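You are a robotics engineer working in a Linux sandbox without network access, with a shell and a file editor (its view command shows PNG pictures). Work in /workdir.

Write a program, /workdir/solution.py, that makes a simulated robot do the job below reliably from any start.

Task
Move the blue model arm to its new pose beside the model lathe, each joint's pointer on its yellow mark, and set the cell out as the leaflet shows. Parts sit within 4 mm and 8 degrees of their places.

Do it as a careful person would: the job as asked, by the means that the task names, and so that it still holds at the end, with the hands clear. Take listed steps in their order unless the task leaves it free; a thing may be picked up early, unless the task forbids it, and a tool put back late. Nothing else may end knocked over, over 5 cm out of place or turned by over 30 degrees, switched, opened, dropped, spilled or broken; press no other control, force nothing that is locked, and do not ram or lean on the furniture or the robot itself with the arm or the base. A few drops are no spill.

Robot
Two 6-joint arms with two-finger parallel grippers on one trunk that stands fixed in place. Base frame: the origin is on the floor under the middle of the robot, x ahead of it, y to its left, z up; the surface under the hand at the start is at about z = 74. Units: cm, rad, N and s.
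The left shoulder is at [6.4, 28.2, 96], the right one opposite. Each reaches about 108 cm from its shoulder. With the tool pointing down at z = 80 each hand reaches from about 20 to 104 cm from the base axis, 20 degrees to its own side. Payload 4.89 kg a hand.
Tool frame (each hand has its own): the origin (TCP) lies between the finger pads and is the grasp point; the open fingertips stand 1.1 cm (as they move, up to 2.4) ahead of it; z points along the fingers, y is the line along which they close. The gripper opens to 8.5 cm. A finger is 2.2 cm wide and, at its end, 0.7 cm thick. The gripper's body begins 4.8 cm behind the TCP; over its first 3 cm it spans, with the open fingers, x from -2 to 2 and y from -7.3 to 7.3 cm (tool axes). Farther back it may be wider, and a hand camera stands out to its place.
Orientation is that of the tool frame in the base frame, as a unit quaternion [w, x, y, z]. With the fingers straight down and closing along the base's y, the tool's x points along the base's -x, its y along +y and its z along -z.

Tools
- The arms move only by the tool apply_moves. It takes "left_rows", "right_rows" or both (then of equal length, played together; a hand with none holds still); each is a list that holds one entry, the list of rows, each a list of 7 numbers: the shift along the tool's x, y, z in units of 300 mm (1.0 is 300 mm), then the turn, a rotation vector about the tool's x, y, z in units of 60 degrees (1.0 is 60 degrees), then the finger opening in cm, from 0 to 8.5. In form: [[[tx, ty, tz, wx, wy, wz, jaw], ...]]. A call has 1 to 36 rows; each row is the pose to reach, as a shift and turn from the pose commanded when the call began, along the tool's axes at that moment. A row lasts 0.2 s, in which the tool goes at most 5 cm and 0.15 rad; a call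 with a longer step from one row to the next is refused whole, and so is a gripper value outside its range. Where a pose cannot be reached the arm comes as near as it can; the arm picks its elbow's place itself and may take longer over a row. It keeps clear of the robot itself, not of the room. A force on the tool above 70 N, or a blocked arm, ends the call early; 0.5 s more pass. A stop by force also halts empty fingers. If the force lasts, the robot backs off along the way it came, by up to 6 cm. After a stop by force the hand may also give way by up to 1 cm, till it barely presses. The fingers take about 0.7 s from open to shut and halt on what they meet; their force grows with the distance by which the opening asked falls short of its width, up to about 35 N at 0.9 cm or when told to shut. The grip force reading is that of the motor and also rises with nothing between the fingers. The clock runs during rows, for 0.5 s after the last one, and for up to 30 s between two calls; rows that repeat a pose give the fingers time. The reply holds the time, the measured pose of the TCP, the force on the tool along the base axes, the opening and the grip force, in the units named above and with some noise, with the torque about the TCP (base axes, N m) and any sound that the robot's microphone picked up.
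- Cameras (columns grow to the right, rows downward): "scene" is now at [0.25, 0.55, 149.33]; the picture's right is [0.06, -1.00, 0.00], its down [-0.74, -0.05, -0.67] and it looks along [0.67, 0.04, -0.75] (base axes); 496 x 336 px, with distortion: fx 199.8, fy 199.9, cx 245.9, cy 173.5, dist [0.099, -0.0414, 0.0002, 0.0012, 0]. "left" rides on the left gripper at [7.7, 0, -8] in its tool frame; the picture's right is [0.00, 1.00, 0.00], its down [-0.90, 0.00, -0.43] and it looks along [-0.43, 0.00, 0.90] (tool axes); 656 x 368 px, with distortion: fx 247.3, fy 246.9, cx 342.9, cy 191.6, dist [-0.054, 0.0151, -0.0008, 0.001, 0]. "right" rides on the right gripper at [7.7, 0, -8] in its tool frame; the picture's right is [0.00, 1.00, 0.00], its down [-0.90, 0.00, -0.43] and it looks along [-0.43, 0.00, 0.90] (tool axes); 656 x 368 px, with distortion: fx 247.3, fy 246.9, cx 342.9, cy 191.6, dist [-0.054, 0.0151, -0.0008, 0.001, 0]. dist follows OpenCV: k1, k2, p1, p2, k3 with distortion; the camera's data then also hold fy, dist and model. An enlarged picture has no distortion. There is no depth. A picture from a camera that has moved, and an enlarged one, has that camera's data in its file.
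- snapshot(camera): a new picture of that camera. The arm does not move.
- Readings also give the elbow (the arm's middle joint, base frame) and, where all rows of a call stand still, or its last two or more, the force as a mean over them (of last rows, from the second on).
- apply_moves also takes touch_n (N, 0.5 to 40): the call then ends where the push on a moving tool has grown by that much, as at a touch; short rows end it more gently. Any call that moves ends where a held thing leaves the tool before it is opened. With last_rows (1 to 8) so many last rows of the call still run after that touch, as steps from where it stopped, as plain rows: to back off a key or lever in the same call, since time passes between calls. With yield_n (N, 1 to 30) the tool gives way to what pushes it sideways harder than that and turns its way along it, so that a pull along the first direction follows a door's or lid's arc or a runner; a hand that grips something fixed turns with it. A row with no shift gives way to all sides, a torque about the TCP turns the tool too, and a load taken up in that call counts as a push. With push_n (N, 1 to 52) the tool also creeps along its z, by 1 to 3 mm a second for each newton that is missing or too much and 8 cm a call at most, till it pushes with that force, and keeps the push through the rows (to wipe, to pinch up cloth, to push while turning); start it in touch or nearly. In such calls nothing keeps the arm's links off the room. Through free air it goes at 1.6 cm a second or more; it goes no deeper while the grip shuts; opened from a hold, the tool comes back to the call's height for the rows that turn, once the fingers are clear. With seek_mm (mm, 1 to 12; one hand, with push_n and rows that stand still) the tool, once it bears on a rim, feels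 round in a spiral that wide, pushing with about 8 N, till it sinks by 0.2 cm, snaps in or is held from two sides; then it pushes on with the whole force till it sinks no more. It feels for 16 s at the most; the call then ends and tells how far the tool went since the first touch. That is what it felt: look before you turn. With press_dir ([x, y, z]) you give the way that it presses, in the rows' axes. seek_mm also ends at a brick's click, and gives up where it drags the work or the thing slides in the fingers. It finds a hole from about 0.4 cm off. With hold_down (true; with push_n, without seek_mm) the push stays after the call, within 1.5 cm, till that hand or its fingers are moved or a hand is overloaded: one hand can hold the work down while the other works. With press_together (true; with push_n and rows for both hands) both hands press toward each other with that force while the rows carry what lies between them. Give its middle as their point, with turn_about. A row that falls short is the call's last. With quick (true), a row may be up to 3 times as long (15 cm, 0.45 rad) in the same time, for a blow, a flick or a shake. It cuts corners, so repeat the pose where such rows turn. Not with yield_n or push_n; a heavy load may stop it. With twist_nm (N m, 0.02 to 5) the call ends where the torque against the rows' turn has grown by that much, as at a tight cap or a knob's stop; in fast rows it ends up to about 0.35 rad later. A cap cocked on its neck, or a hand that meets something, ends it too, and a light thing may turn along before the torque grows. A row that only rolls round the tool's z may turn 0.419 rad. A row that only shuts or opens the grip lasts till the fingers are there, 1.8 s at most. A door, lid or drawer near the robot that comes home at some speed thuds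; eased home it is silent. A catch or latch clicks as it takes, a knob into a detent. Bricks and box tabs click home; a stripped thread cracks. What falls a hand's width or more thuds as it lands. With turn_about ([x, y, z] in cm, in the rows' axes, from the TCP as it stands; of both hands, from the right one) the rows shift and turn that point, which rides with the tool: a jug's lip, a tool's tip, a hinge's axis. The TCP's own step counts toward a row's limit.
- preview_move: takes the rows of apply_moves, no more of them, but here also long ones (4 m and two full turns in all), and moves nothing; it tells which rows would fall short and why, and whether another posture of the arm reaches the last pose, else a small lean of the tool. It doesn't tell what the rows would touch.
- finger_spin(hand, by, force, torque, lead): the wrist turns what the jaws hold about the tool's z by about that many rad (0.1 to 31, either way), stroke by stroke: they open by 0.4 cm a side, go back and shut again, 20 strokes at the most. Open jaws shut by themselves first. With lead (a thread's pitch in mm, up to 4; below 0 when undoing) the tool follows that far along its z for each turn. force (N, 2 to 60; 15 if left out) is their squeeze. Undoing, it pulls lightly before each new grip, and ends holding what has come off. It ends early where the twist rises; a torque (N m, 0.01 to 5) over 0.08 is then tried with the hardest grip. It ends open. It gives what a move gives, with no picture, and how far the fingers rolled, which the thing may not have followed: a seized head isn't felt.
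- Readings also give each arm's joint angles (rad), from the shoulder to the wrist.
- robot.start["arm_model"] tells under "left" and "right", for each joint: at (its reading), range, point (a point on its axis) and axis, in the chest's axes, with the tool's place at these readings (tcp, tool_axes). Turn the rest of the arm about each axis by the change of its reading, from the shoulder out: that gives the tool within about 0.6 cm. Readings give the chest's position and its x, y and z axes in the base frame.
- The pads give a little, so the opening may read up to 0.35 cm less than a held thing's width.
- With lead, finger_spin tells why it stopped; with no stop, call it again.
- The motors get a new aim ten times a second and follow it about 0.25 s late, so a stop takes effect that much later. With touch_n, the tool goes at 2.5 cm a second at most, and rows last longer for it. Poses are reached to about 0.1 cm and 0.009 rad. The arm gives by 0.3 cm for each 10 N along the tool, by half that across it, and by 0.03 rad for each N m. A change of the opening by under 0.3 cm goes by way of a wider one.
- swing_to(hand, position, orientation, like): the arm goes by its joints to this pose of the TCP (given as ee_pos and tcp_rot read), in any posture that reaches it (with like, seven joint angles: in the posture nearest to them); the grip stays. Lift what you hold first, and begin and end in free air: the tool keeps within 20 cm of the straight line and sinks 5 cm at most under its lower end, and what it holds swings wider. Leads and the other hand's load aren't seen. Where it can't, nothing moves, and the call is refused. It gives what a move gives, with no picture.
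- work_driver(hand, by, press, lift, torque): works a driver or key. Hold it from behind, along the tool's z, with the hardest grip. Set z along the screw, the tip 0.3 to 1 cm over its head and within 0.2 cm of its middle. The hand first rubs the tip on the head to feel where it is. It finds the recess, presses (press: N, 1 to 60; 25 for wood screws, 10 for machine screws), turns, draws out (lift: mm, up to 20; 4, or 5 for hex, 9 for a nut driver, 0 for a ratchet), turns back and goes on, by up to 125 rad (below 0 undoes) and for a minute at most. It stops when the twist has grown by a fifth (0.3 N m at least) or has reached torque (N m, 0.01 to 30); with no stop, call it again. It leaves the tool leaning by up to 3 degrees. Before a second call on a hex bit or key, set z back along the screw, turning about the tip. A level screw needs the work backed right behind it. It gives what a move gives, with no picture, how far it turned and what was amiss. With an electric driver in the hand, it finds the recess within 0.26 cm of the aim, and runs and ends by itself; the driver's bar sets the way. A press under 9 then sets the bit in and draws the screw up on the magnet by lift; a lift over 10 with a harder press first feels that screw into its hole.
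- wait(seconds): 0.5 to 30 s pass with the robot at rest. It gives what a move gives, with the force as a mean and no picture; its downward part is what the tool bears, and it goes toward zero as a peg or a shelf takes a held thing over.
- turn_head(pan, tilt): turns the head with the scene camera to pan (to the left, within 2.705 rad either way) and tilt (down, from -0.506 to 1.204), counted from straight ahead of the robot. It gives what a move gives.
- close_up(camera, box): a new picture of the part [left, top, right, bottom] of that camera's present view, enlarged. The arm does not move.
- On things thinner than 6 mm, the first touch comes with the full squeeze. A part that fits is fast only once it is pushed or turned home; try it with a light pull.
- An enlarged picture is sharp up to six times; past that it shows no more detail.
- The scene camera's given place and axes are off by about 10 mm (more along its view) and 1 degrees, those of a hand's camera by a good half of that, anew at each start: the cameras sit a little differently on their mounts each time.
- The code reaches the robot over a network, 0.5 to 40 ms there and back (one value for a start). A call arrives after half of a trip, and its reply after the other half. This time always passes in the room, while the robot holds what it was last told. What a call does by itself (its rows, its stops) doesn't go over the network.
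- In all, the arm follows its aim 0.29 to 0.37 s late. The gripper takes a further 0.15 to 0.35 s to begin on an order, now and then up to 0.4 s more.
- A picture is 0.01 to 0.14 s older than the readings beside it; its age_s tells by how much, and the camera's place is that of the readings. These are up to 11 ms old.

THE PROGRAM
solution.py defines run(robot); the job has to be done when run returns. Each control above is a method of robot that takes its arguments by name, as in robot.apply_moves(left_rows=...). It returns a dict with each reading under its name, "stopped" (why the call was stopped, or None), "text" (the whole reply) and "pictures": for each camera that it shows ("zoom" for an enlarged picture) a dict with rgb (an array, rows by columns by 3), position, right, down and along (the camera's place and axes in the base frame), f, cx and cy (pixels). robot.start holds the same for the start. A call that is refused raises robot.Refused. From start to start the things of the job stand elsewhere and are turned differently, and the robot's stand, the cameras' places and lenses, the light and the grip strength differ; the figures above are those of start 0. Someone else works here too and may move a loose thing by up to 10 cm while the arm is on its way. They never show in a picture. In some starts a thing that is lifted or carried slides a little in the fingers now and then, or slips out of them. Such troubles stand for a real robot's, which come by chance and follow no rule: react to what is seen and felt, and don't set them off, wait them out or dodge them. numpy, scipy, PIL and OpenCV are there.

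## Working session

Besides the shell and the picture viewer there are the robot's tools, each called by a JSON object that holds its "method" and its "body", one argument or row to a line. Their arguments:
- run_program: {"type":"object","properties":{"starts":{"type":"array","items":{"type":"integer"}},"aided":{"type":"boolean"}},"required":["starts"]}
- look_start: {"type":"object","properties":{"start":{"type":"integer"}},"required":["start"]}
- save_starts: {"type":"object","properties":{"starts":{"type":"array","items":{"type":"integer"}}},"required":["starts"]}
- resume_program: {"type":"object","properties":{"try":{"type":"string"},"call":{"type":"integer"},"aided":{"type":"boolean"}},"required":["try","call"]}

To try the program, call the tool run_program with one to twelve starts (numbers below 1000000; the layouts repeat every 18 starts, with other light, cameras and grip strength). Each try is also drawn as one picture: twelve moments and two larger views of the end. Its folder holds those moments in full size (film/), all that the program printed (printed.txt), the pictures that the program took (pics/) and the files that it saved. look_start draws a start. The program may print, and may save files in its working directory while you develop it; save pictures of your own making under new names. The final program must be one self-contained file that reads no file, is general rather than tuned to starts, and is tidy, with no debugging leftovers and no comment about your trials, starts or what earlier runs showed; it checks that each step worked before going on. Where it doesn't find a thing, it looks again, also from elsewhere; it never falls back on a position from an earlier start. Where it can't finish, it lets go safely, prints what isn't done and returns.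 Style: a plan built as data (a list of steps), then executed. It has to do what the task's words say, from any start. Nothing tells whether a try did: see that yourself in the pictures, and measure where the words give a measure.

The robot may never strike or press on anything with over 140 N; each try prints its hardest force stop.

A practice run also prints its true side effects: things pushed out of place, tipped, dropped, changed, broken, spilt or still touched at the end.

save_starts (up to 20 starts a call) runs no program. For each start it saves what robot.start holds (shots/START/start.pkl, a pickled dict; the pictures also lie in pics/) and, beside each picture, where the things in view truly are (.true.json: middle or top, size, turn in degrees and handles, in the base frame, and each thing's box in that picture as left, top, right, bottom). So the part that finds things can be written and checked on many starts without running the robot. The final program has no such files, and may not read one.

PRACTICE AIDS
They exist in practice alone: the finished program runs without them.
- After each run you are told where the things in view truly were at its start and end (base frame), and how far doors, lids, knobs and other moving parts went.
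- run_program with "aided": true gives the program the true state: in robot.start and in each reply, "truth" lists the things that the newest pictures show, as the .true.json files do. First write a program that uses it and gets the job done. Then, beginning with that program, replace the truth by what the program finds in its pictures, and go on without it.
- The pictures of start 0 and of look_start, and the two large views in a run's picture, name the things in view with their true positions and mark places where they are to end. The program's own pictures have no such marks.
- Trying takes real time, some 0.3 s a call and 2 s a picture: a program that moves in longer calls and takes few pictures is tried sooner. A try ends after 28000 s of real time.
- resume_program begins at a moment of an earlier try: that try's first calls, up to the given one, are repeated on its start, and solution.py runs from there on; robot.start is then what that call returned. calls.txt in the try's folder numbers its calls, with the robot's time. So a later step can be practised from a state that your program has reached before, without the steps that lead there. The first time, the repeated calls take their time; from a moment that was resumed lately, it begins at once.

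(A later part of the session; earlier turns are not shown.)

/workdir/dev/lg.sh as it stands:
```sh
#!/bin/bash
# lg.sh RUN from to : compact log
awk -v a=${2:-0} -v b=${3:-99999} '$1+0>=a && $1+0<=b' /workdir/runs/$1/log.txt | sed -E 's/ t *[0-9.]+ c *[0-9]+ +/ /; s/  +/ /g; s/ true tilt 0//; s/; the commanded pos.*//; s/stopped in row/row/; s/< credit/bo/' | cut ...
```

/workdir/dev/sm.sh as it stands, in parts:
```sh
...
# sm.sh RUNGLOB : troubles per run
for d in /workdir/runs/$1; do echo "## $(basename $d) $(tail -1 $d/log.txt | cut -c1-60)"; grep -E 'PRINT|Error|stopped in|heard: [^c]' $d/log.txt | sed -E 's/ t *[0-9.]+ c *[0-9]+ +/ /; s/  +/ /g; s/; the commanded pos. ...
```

View /tmp/m.png

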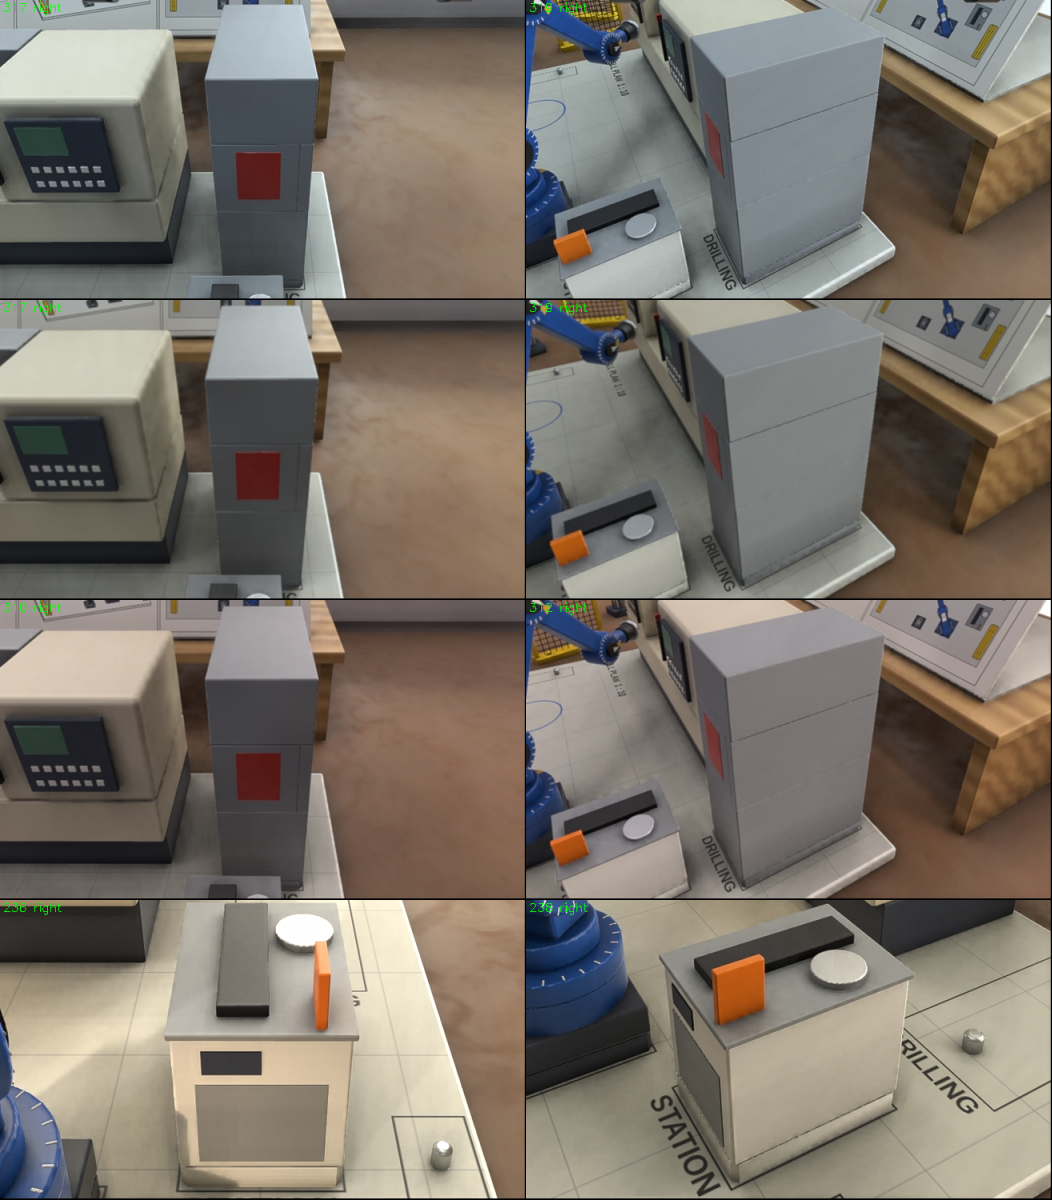

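```bash
cd /workdir; cat dev/st.py; grep -h 'credit False' runs/02*/log.txt | awk '{for(i=1;i<=NF;i++) if($i=="sup") s=$(i+1); if (s>0.55) print}' | sed -E 's/ t *[0-9.]+ c *[0-9]+ +/ /' | sort -k6 -n | awk '{print}' | cut -c1-100 | head -70; cat dev/sm.sh
```

```text
import re,glob,sys,numpy as np,collections
G=collections.defaultdict(list)
for f in sorted(sum([glob.glob(f'/workdir/runs/{a}/log.txt') for a in sys.argv[1:]],[])):
    cr=[]; ctx=''
    for l in open(f):
        m=re.search(r'^ *(\d+) .*< credit (\w+) sup ([\d.]+) n (\d+) fill \[ *([-\d.]+) +([-\d.]+)',l)
        if m:
            if cr and cr[-1][0]<int(m[1])-2: cr=[]
            cr.append((int(m[1]),float(m[3]),float(m[5])/max(float(m[6]),1e-9),int(m[4]))); continue
        if '> ' in l: ctx=l.split('> ')[1].split()[0]+('L' if 'grip left arm' in l else '')
        m=re.search(r'< (track|examine) (\w+) .*ERR \[([^\]]*)\]',l)
        if m and cr:
            e=np.array(m[3].split(),float); ok=np.linalg.norm(e[:3])<0.4 and abs(e[3])<3
            if m[2]=='arm':
                a=re.findall(r'\[([^\]]*)\]',l); d=np.abs(np.array(a[1].split(),float)-np.array(a[3].split(),float))
                ok=ok and not (d>6).any()
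            c=[x for x in cr if x[0]==cr[-1][0]]; b=max(c,key=lambda x:x[1]); G[m[1],m[2],bool(ok),'multi' if len(cr)>len(c) or (m[1]=='track' and len(c)>1) else ''].append(b[1:3]+(f[14:-8]+':'+str(b[0]),))
        elif '< track None' in l and cr:
            b=max(cr,key=lambda x:x[1]); G['track','None',False,''].append(b[1:3]+(f[14:-8]+':'+str(b[0]),))
        if '< ' in l: cr=[]
for k in sorted(G):
    v=G[k]; s=np.array([x[:2] for x in v])
    print(*k,len(v),'sup',np.percentile(s[:,0],[0,5,50]).round(2),'fill',np.percentile(s[:,1],[0,5,50]).round(2),' '.join(f'{a:.2f}/{b:.1f}@{c[1:3]}_{c[9:]}' for a,b,c in sorted(v,reverse=not k[2])[:(0 if k[2] and s[:,0].min()>.75 else 3 if k[2] else 7)]))
 402 < credit False sup 0.58 n 390 fill [-2.69 59.76]
  95 < credit False sup 0.63 n 51 fill [-12.73  92.08]
 402 < credit False sup 0.63 n 391 fill [ 4.46 60.11]
 296 < credit False sup 0.65 n 321 fill [18.63 32.5 ]
 279 < credit False sup 0.67 n 347 fill [117.2  201.88]
 295 < credit False sup 0.68 n 182 fill [ 4.46 19.27]
 295 < credit False sup 0.68 n 203 fill [ 7.95 20.13]
 279 < credit False sup 0.69 n 349 fill [ 89.27 205.48]
 137 < credit False sup 0.71 n 441 fill [ 90.36 190.8 ]
 137 < credit False sup 0.71 n 443 fill [ 92.72 190.8 ]
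 137 < credit False sup 0.71 n 444 fill [ 90.9 190.8]
 137 < credit False sup 0.72 n 441 fill [ 89.47 190.8 ]
 336 < credit False sup 0.75 n 249 fill [-82.37 311.68]
 336 < credit False sup 0.75 n 249 fill [-82.75 311.67]
 101 < credit False sup 0.77 n 48 fill [-26.03  89.82]
 101 < credit False sup 0.79 n 48 fill [-24.01  90.46]
 360 < credit False sup 0.79 n 249 fill [-93.05 312.24]
 312 < credit False sup 0.80 n 249 fill [-116.2  312.4]
 312 < credit False sup 0.80 n 249 fill [-116.31  312.39]
 360 < credit False sup 0.80 n 249 fill [-93.04 312.23]
 372 < credit False sup 0.80 n 249 fill [-52.85 311.75]
 372 < credit False sup 0.80 n 249 fill [-52.93 311.76]
 384 < credit False sup 0.80 n 249 fill [-103.6   311.72]
 384 < credit False sup 0.80 n 249 fill [-103.6   311.72]
 396 < credit False sup 0.82 n 249 fill [-65.93 309.98]
 348 < credit False sup 0.83 n 249 fill [-23.84 312.54]
 348 < credit False sup 0.83 n 249 fill [-23.86 312.53]
 396 < credit False sup 0.83 n 249 fill [-65.93 309.98]
 105 < credit False sup 0.85 n 47 fill [-33.93  87.77]
 105 < credit False sup 0.85 n 47 fill [-33.93  87.77]
 391 < credit False sup 0.86 n 248 fill [-92.39 310.35]
 391 < credit False sup 0.86 n 248 fill [-92.39 310.37]
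 324 < credit False sup 0.87 n 249 fill [-79.17 311.34]
 324 < credit False sup 0.88 n 249 fill [-79.09 311.33]
 331 < credit False sup 0.89 n 249 fill [-87.12 311.59]
 331 < credit False sup 0.89 n 249 fill [-87.88 311.62]
 372 < credit False sup 0.89 n 249 fill [-46.33 308.24]
 396 < credit False sup 0.89 n 249 fill [-60.44 309.38]
 396 < credit False sup 0.89 n 249 fill [-60.44 309.38]
 403 < credit False sup 0.89 n 248 fill [-95.23 311.94]
 319 < credit False sup 0.90 n 249 fill [-77.86 311.45]
 319 < credit False sup 0.90 n 249 fill [-77.92 311.48]
 336 < credit False sup 0.90 n 249 fill [-84.09 309.24]
 336 < credit False sup 0.90 n 249 fill [-84.09 309.25]
 360 < credit False sup 0.90 n 249 fill [-90.74 309.69]
 360 < credit False sup 0.90 n 249 fill [-90.74 309.69]
 372 < credit False sup 0.90 n 249 fill [-46.33 308.25]
 403 < credit False sup 0.90 n 248 fill [-95.41 311.96]
 312 < credit False sup 0.91 n 249 fill [-120.38  310.09]
 312 < credit False sup 0.91 n 249 fill [-120.42  310.12]
 384 < credit False sup 0.91 n 249 fill [-102.27  309.32]
 384 < credit False sup 0.91 n 249 fill [-102.28  309.31]
 324 < credit False sup 0.92 n 249 fill [-76.48 310.08]
 324 < credit False sup 0.92 n 249 fill [-76.48 310.08]
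 331 < credit False sup 0.92 n 249 fill [-47.92 309.89]
 331 < credit False sup 0.92 n 249 fill [-47.92 309.9 ]
 348 < credit False sup 0.92 n 249 fill [-23.7  310.07]
 348 < credit False sup 0.92 n 249 fill [-23.7  310.08]
 355 < credit False sup 0.92 n 249 fill [-74.3  311.93]
 355 < credit False sup 0.92 n 249 fill [-76.59 310.2 ]
 355 < credit False sup 0.92 n 249 fill [-76.67 310.19]
 546 < credit False sup 0.92 n 249 fill [-27.67 308.64]
 546 < credit False sup 0.92 n 249 fill [-27.81 308.65]
 558 < credit False sup 0.92 n 249 fill [-39.57 308.79]
 558 < credit False sup 0.92 n 249 fill [-39.61 308.8 ]
 594 < credit False sup 0.92 n 249 fill [ -7.32 309.56]
 594 < credit False sup 0.92 n 249 fill [ -7.32 309.56]
 331 < credit False sup 0.93 n 249 fill [-47.78 309.29]
 331 < credit False sup 0.93 n 249 fill [-47.78 309.31]
 343 < credit False sup 0.93 n 249 fill [-41.9  308.81]
#!/bin/bash
# sm.sh RUNGLOB : troubles per run
for d in /workdir/runs/$1; do echo "## $(basename $d) $(tail -1 $d/log.txt | cut -c1-60)"; grep -E 'PRINT|Error|stopped in|heard: [^c]' $d/log.txt | sed -E 's/ t *[0-9.]+ c *[0-9]+ +/ /; s/  +/ /g; s/; the commanded pos.*//; s/stopped in row/row/; s/PRINT //' | grep -vE "touch_n': 8\}|it sank" | cut -c1-${W:-170} | head -${N:-8}; done
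```

```bash
cd /workdir; dev/sm.sh '021*' | cut -c1-190 | head -90; python3 dev/slips.py '02*'
```

```text
## 021_start2 real 1174 cpu 173
 495 The cell is set out.
## 021_start37 real 1133 cpu 158
 238 set the station on its pegs: a close look does not show the station where it should be
 473 The cell is set out.
## 021_start43 real 1142 cpu 166
 42 set the plinth on its pegs: the pictures do not show the plinth where it was
 523 The cell is set out.
## 021_start46 real 1008 cpu 130
 463 The cell is set out.
## 021_start48 real 1078 cpu 152
 451 The cell is set out.
## 021_start49 real 1194 cpu 168
 379 send left 10 {} False miss [-0.98 1.8 -0.33] 9.9 F [0. 0.8 0.5] gap 0.00 row 6 (left hand): the held thing left the tool
 379 set the right fence on its pegs: the left hand was stopped on its way
 504 The cell is set out.
## 021_start51 real 1450 cpu 216
 319 set the drill on its pegs: a close look does not show the drill where it should be
 331 set the drill on its pegs: a close look does not show the drill where it should be
 343 set the drill on its pegs: a close look does not show the drill where it should be
 355 set the drill on its pegs: a close look does not show the drill where it should be
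 522 look the cell over: a close look does not show the drill where it should be
 534 set the drill on its pegs: a close look does not show the drill where it should be
 546 set the drill on its pegs: a close look does not show the drill where it should be
 558 set the drill on its pegs: a close look does not show the drill where it should be
## 021_start52 real 1018 cpu 133
 312 set the drill on its pegs: a close look does not show the drill where it should be
 324 set the drill on its pegs: a close look does not show the drill where it should be
 336 set the drill on its pegs: a close look does not show the drill where it should be
 348 set the drill on its pegs: a close look does not show the drill where it should be
 360 set the drill on its pegs: a close look does not show the drill where it should be
 372 set the drill on its pegs: a close look does not show the drill where it should be
 384 set the drill on its pegs: a close look does not show the drill where it should be
 396 set the drill on its pegs: a close look does not show the drill where it should be
## 021_start9 real 1038 cpu 124
 319 set the drill on its pegs: a close look does not show the drill where it should be
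 331 set the drill on its pegs: a close look does not show the drill where it should be
 343 set the drill on its pegs: a close look does not show the drill where it should be
 355 set the drill on its pegs: a close look does not show the drill where it should be
 367 set the drill on its pegs: a close look does not show the drill where it should be
 379 set the drill on its pegs: a close look does not show the drill where it should be
 391 set the drill on its pegs: a close look does not show the drill where it should be
 403 set the drill on its pegs: a close look does not show the drill where it should be
/020_start4 294 magazi moved [ 0.2 -0.   2. ] tilt 0 0 gap 2.18 2.18 F 25.2 dt 2.5 held 8.8 foot 74.0 
/020_start4 399 fence moved [ 0.  -0.1  2.3] tilt 0 1 gap 0.56 0.62 F 24.7 dt 3.3 held 5.9 foot 74.0 
021_start48 88 odel a moved [-0.6 -0.   0.5] tilt 1 7 gap 2.08 2.08 F 18.2 dt 3.3 held 5.9 foot 76.6 
021_start49 90 odel a moved [ 0.5 -0.   0.4] tilt 0 4 gap 2.09 2.09 F 18.2 dt 2.8 held 2.8 foot 76.9 
021_start49 94 odel a moved [0.3 0.1 0.3] tilt 4 6 gap 2.09 2.09 F 18.2 dt 4.9 held 7.7 foot 76.7 
021_start49 360 fence moved [ 0.2 -0.   0.5] tilt 0 3 gap 0.57 0.57 F 28.1 dt 3.3 held 20.8 foot 76.9 
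021_start49 366 fence moved [ 1.7 -0.   2.4] tilt 2 6 gap 0.57 0.58 F 29.4 dt 3.2 held 28.8 foot 74.2 
021_start49 379 fence moved [0.2 0.5 2.2] tilt 1 1 gap 0.58 0.0 F 24.9 dt 1.9 held 44.9 foot 75.2 stopped in row 6 (left hand): the held t
021_start52 47 odel a moved [ 1.2 -0.1  1.9] tilt 0 0 gap 2.11 2.11 F 29.5 dt 3.3 held 3.3 foot 75.2 
```

```bash
cd /workdir; grep -E -B2 -A4 'credit False sup 0.(77|85) n 4[78]' runs/02*/log.txt | sed -E 's/ t *[0-9.]+ c *[0-9]+ +/ /; s/  +/ /g' | cut -c1-200 | head -40; W=170 dev/lg.sh 021_start49 340 400 | grep -v ' bo True'
```

```text
runs/021_start49/log.txt- 100 send right 13 {} True miss [-0.08 0.03 0.02] 0.2 F [ 0.1 0.3 -4.5] gap 2.09 
runs/021_start49/log.txt- 101 < credit False sup 0.79 n 48 fill [-24.01 90.46]
runs/021_start49/log.txt: 101 < credit False sup 0.77 n 48 fill [-26.03 89.82]
runs/021_start49/log.txt- 103 < credit True sup 0.84 n 393 fill [100.55 178.98]
runs/021_start49/log.txt- 103 < track arm [-1.45 -5.42 2.04] yaw 45.2 lean 0.1 [ 0. -29.94 59.84 14.31] ERR [ 0.06 -0.02 -0.06 -0.84] true tilt 0 trueJ [ -0.1 -30.1 60. 15.1]
runs/021_start49/log.txt- 103 < follow_load same
runs/021_start49/log.txt- 104 send right 12 {} True miss [-0.04 0.03 -0.03] 0.4 F [ 0.1 0.1 -4.6] gap 2.09 
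runs/021_start49/log.txt: 105 < credit False sup 0.85 n 47 fill [-33.93 87.77]
runs/021_start49/log.txt: 105 < credit False sup 0.85 n 47 fill [-33.93 87.77]
runs/021_start49/log.txt- 107 < credit True sup 0.82 n 439 fill [ 90.29 200.64]
runs/021_start49/log.txt- 107 < track arm [ 3.35 -6.64 5.15] yaw 15.6 lean 0.0 [ 0. -29.94 59.84 14.31] ERR [ 0.04 -0.03 -0.05 -0.43] true tilt 0 trueJ [ -0.1 -30.1 60. 15.1]
runs/021_start49/log.txt- 107 < follow_load same
runs/021_start49/log.txt- 108 send right 8 {} True miss [-0.01 -0.02 0.05] 0.3 F [-0.6 0.3 -4.3] gap 2.09 
 342 < track fence [-26.41 13.22 -1.2 ] yaw 151.3 lean 0.0 ERR [-0. 0.03 0. 0.29]
 344 send left 12 {'touch_n': 12} True miss [ 0. -0.01 0.03] 0.2 F [ 0. -0.8 -0.4] gap 2.98 
 345 < track fence [-26.41 13.22 -1.2 ] yaw 151.4 lean 0.0 ERR [-0. 0.03 0. 0.35]
 346 send left 6 {} True miss [ 0. -0.01 0.03] 0.4 F [-0.2 -0.8 -0.4] gap 0.57 
 346 < grip gap 0.57
 346 > review first fence
 348 < track fence [-26.37 13.23 -1.2 ] yaw 151.1 lean 0.0 ERR [ 0.01 -0.01 0. 0.12]
 349 send left 7 {} True miss [-0.02 0.01 0.04] 0.4 F [ 0.1 -0.7 -1.2] gap 0.57 
 351 < track fence [-26.41 13.23 0.87] yaw 151.2 lean 0.2 ERR [0.01 0.03 0.07 0.22]
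 351 < follow_load same
 351 > carry_over left
 352 send left 8 {} True miss [ 0.01 -0.01 0.02] 0.2 F [-0.7 0.9 0.3] gap 0.57 
 353 < track fence [-27.23 8.36 0.83] yaw 143.9 lean 0.2 ERR [ 0.04 -0.05 0.03 -0.12]
 353 < follow_load same
 354 send left 8 {} True miss [ 0.01 -0.02 -0.01] 0.2 F [-0.1 0.6 -1.2] gap 0.57 
 355 < track fence [-28.14 3.49 0.68] yaw 136.5 lean 0.3 ERR [ 0.07 -0.04 -0.02 0.54]
 355 < follow_load same
 356 send left 8 {} True miss [ 0.05 0.04 -0.02] 0.4 F [-0.6 0.4 1.1] gap 0.57 
 357 < track fence [-24.6 -0.6 1.15] yaw 132.8 lean 0.5 ERR [-0.02 -0.08 -0.05 -0.25] true tilt 1
 357 < follow_load same
 358 send left 8 {} True miss [0.02 0. 0. ] 0.2 F [-0.4 -0.6 -0.5] gap 0.57 
 359 < track fence [-20.89 -4.71 1.73] yaw 128.9 lean 0.3 ERR [-0.03 -0.08 -0.17 -0.14]
 359 < follow_load same
 360 send left 8 {} True miss [-0.06 -0.03 0.03] 0.3 F [ 0.2 1. -0.6] gap 0.57 
 362 < track fence [-17.82 -9.24 2.09] yaw 125.4 lean 3.4 ERR [-0.26 0.25 0.39 0.38] true tilt 4
 362 < follow_load SLID
 363 send left 8 {} True miss [-0.02 0.05 -0.09] 0.1 F [ 0. -0.2 -0.3] gap 0.57 
 365 < track fence [-13.75 -13.23 1.89] yaw 117.5 lean 1.7 ERR [-0.15 0.17 0.19 0.49] true tilt 2
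 365 < follow_load same
 366 send left 8 {} True miss [ 0.01 -0.03 -0.02] 0.2 F [-0.6 0. -1.1] gap 0.58 
 368 bo False sup 0.44 n 347 fill [ 2. 51.08]
 368 bo False sup 0.47 n 362 fill [ 1.68 50.65]
 368 < track fence [-10.55 -17.6 -0.44] yaw 110.6 lean 5.4 ERR [ 0.18 -0.43 0.56 0.58] true tilt 6
 368 < follow_load SLID
 369 send left 8 {} True miss [0.02 0.05 0.03] 0.2 F [-0.6 0. 0.3] gap 0.58 
 370 < track fence [ -6.01 -16.84 0.15] yaw 113.0 lean 4.7 ERR [ 0.14 -0.37 0.55 0.01] true tilt 5
 370 < follow_load same
 371 send left 8 {} True miss [ 0. -0.02 -0.05] 0.4 F [ 0.2 -0.1 -0.8] gap 0.58 
 372 < track fence [ -1.32 -16.04 0.49] yaw 115.9 lean 3.8 ERR [ 0.14 -0.26 0.39 -0.08] true tilt 4
 372 < follow_load same
 373 send left 8 {} True miss [-0.04 0.03 -0.09] 0.2 F [ 0.3 0.1 -0.2] gap 0.58 
 374 < track fence [ 3.22 -15.44 0.93] yaw 119.1 lean 2.6 ERR [ 0.04 -0.19 0.23 0.11] true tilt 3
 374 < follow_load same
 375 send left 8 {} True miss [-0.02 0.08 -0.1 ] 0.2 F [-1.2 0.3 0.3] gap 0.58 
 376 < track fence [ 7.72 -14.7 1.45] yaw 122.1 lean 1.5 ERR [ 0.08 -0.1 0.25 0.1 ] true tilt 2
 376 < follow_load same
 377 send left 8 {} True miss [-0.02 0.08 -0.13] 0.3 F [-0.2 -0.4 0.4] gap 0.58 
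 378 < track fence [ 12.33 -14.02 1.9 ] yaw 125.3 lean 0.5 ERR [ 0.06 -0.01 0.1 0.31] true tilt 1
 378 < follow_load same
 379 send left 10 {} False miss [-0.98 1.8 -0.33] 9.9 F [0. 0.8 0.5] gap 0.00 row 6 (left hand): the held thing left the tool
 379 TROUBLE in carry_over the left hand was stopped on its way
 379 PRINT set the right fence on its pegs: the left hand was stopped on its way
 379 > let_go
 379 > release left
 381 === STEP find the parts
 381 > find_missing
 389 bo False sup 0.36 n 714 fill [ 64.7 106.67]
 389 === STEP set the right fence on its pegs
 389 > set_out fence (20.5, -8, 0)
 390 > review
 391 < next_carry [first fence left g9 to [20.5 -8. 0. ] 180 cost -1.3]
 391 > perform [first fence left g9 to [20.5 -8. 0. ] 180 cost -1.3]
 391 > grip left first fence
 395 < track fence [ 13.93 -12.87 0. ] yaw 131.5 lean 0.0 ERR [ 0.01 -0.01 0. 0.45]
 397 send left 12 {'touch_n': 12} True miss [ 0.01 0.03 -0.04] 0.3 F [-0.7 0.7 -0.2] gap 3.00 
 398 < track fence [ 13.94 -12.89 0. ] yaw 131.5 lean 0.0 ERR [-0.01 -0.02 0. 0.51]
 399 send left 6 {} True miss [ 0. 0.01 -0.03] 0.3 F [ 0. -0.2 -1.1] gap 0.55 
 399 < grip gap 0.55
 399 > review first fence
```

```bash
cd /workdir; cat dev/ed.py; cat dev/slips.py | head -40; sed -n 1,107p dev/p1_geometry.py; grep -hE "PRINT.*(no longer where|do not show|stands .* cm)" runs/01[69]*/log.txt runs/02*/log.txt | sed -E 's/ t *[0-9.]+ c *[0-9]+ +/ /' | cut -c1-140
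```

```text
def sub(f,a,b,n=1):
    import glob
    f=glob.glob(f'/workdir/dev/{f}*.py')[0]; s=open(f).read()
    assert s.count(a)>=1 and (n==0 or s.count(a)==n),(f,s.count(a),a)
    open(f,'w').write(s.replace(a,b))
def func(f,name,new):
    """replace a top-level def/class (with decorators kept) by new text"""
    import glob,re
    f=glob.glob(f'/workdir/dev/{f}*.py')[0]; s=open(f).read()
    m=re.search(r'^(def|class) '+name+r'\b.*?(?=\n\n\n|\n*\Z)',s,re.S|re.M); assert m,name
    open(f,'w').write(s[:m.start()]+new.strip('\n')+s[m.end():])
def meth(f,name,new):
    import glob,re
    f=glob.glob(f'/workdir/dev/{f}*.py')[0]; s=open(f).read()
    m=re.search(r'^    def '+name+r'\b.*?(?=\n\n    def |\n\n    @|\n\n    # --|\n\n\n|\n*\Z)',s,re.S|re.M); assert m,name
    open(f,'w').write(s[:m.start()]+new.strip('\n')+s[m.end():])
# relative motion of held parts (truth) between calls
import sys,pickle,glob,numpy as np
from scipy.spatial.transform import Rotation as R
np.set_printoptions(precision=1,suppress=True)
for d in sorted(sum([glob.glob(f'/workdir/runs/{a}') for a in sys.argv[1:]],[])):
    f=open(d+'/rec.pkl','rb'); i=-1; last={}; held=0
    while True:
        try: n,k,r=pickle.load(f)
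        except Exception: break
        i+=1
        if n!='apply_moves': continue
        s='left' if 'left_rows' in k else 'right'; rows=k[s+'_rows'][0]
        if r[s+"_finger_gap"]<rows[0][6]+0.18 and not r["stopped"]: last.pop(s,None); continue
        p=np.array(r[s+'_ee_pos']); q=r[s+'_tcp_rot']; M=R.from_quat([*q[1:],q[0]]).as_matrix()
        T=[t for t in r.get('truth') or [] if 'now' not in t and any(x in t['name'] for x in('plinth','station','drill','magazine','fence','blue'))]
        if not T: continue
        if s in last: T=[t for t in T if t['name']==last[s][0]] or T
        t=min(T,key=lambda t:np.linalg.norm((np.array(t['centre'])-p)[:2])+(3 if 'plinth' in t['name'] and p[2]>80 else 0))
        rel=M.T@(np.array(t['centre'])-p)
        if s in last and last[s][0]==t['name'] and 'touch_n' not in k and 'push_n' not in k:
            if np.linalg.norm(rel-last[s][1])>0.35: print(d[-11:],i,t['name'][6:12],'moved',rel-last[s][1],'tilt',last[s][2],t['tilt'],'gap',last[s][3],r[s+'_finger_gap'],'F',r[s+'_grasp_force'],'dt %.1f held %.1f'%(r['clock']-last[s][4],r['clock']-last[s][5]),'foot %.1f'%t['foot_top_z'][0],(r['stopped'] or '')[:40])
        last[s]=(t['name'],rel,t['tilt'],r[s+'_finger_gap'],r['clock'],last[s][5] if s in last else r['clock'])
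"""Set out the model cell as its leaflet shows.

Lengths are in cm, angles in degrees, and poses are 4 x 4 matrices.  A part's
own frame has its origin under the middle of its foot and its front toward -y.
"""
import itertools
from collections import Counter
from dataclasses import dataclass, field, replace
from functools import cached_property

import cv2
import numpy as np
from scipy.sparse import csr_matrix
from scipy.sparse.csgraph import dijkstra
from scipy.spatial import KDTree
from scipy.spatial.distance import cdist
from scipy.spatial.transform import Rotation


class Trouble(Exception):
    """A step did not work; the message says what was seen or felt."""


# ---------------------------------------------------------------- poses

def shift(x=0.0, y=0.0, z=0.0):
    pose = np.eye(4)
    pose[:3, 3] = x, y, z
    return pose


def turn(axis, degrees):
    i, j = {"x": (1, 2), "y": (2, 0), "z": (0, 1)}[axis]
    c, s = np.cos(np.radians(degrees)), np.sin(np.radians(degrees))
    pose = np.eye(4)
    pose[i, i], pose[i, j], pose[j, i], pose[j, j] = c, -s, s, c
    return pose


def tool_down(yaw):
    """The tool with its fingers straight down; at yaw 0 its camera is on the -x side."""
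    return turn("z", yaw) @ np.diag([-1.0, 1, -1, 1])


def nudge(step):
    """The pose of a shift (three numbers) and a rotation vector (three more)."""
    pose = shift(*step[:3])
    pose[:3, :3] = cv2.Rodrigues(np.radians(np.asarray(step[3:6], float)))[0]
    return pose


def step_of(pose):
    """The reverse of nudge."""
    return np.r_[pose[:3, 3], Rotation.from_matrix(pose[:3, :3]).as_rotvec(degrees=True)]


def inverse(pose):
    back = np.eye(4)
    back[:3, :3] = pose[:3, :3].T
    back[:3, 3] = -pose[:3, :3].T @ pose[:3, 3]
    return back


def carry(pose, points):
    """Points of a frame, or of each of many frames, in the frame that it stands in."""
    return np.asarray(points, float) @ pose[..., :3, :3].swapaxes(-1, -2) + pose[..., None, :3, 3]


def apart(one, other):
    """The distance and the angle between two poses."""
    step = step_of(inverse(one) @ other)
    return norm(step[:3]), norm(step[3:])


def within(one, other, distance, angle):
    return all(np.less(apart(one, other), (distance, angle)))


def heading(pose):
    return np.degrees(np.arctan2(pose[1, 0], pose[0, 0]))


def lean(pose):
    return np.degrees(np.arccos(np.clip(pose[2, 2], -1, 1)))


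def wrap(degrees):
    return (degrees + 180.0) % 360.0 - 180.0


def norm(vectors):
    return np.sqrt(dot(vectors, vectors))


def dot(one, other):
    return np.einsum("...i,...i", one, other)


def spread(low, high, pitch):
    """The middles of equal pieces, about pitch long, between low and high."""
    count = max(1, int(round(abs(high - low) / pitch)))
    return low + (high - low) * (np.arange(count) + 0.5) / count


def grid(*ticks):
    return np.stack(np.meshgrid(*ticks, indexing="ij"), -1).reshape(-1, len(ticks))

 219 PRINT set the station on its pegs: the station stands 5.8 cm and 5 degrees from where it was seen
  42 PRINT set the plinth on its pegs: the pictures do not show the plinth where it was
 137 PRINT turn the shoulder and the elbow to their marks: the pictures do not show the arm where it was
 159 PRINT set the arm on the plinth: the arm stands 1.8 cm and 17 degrees from where it was seen
  42 PRINT set the plinth on its pegs: the pictures do not show the plinth where it was
```

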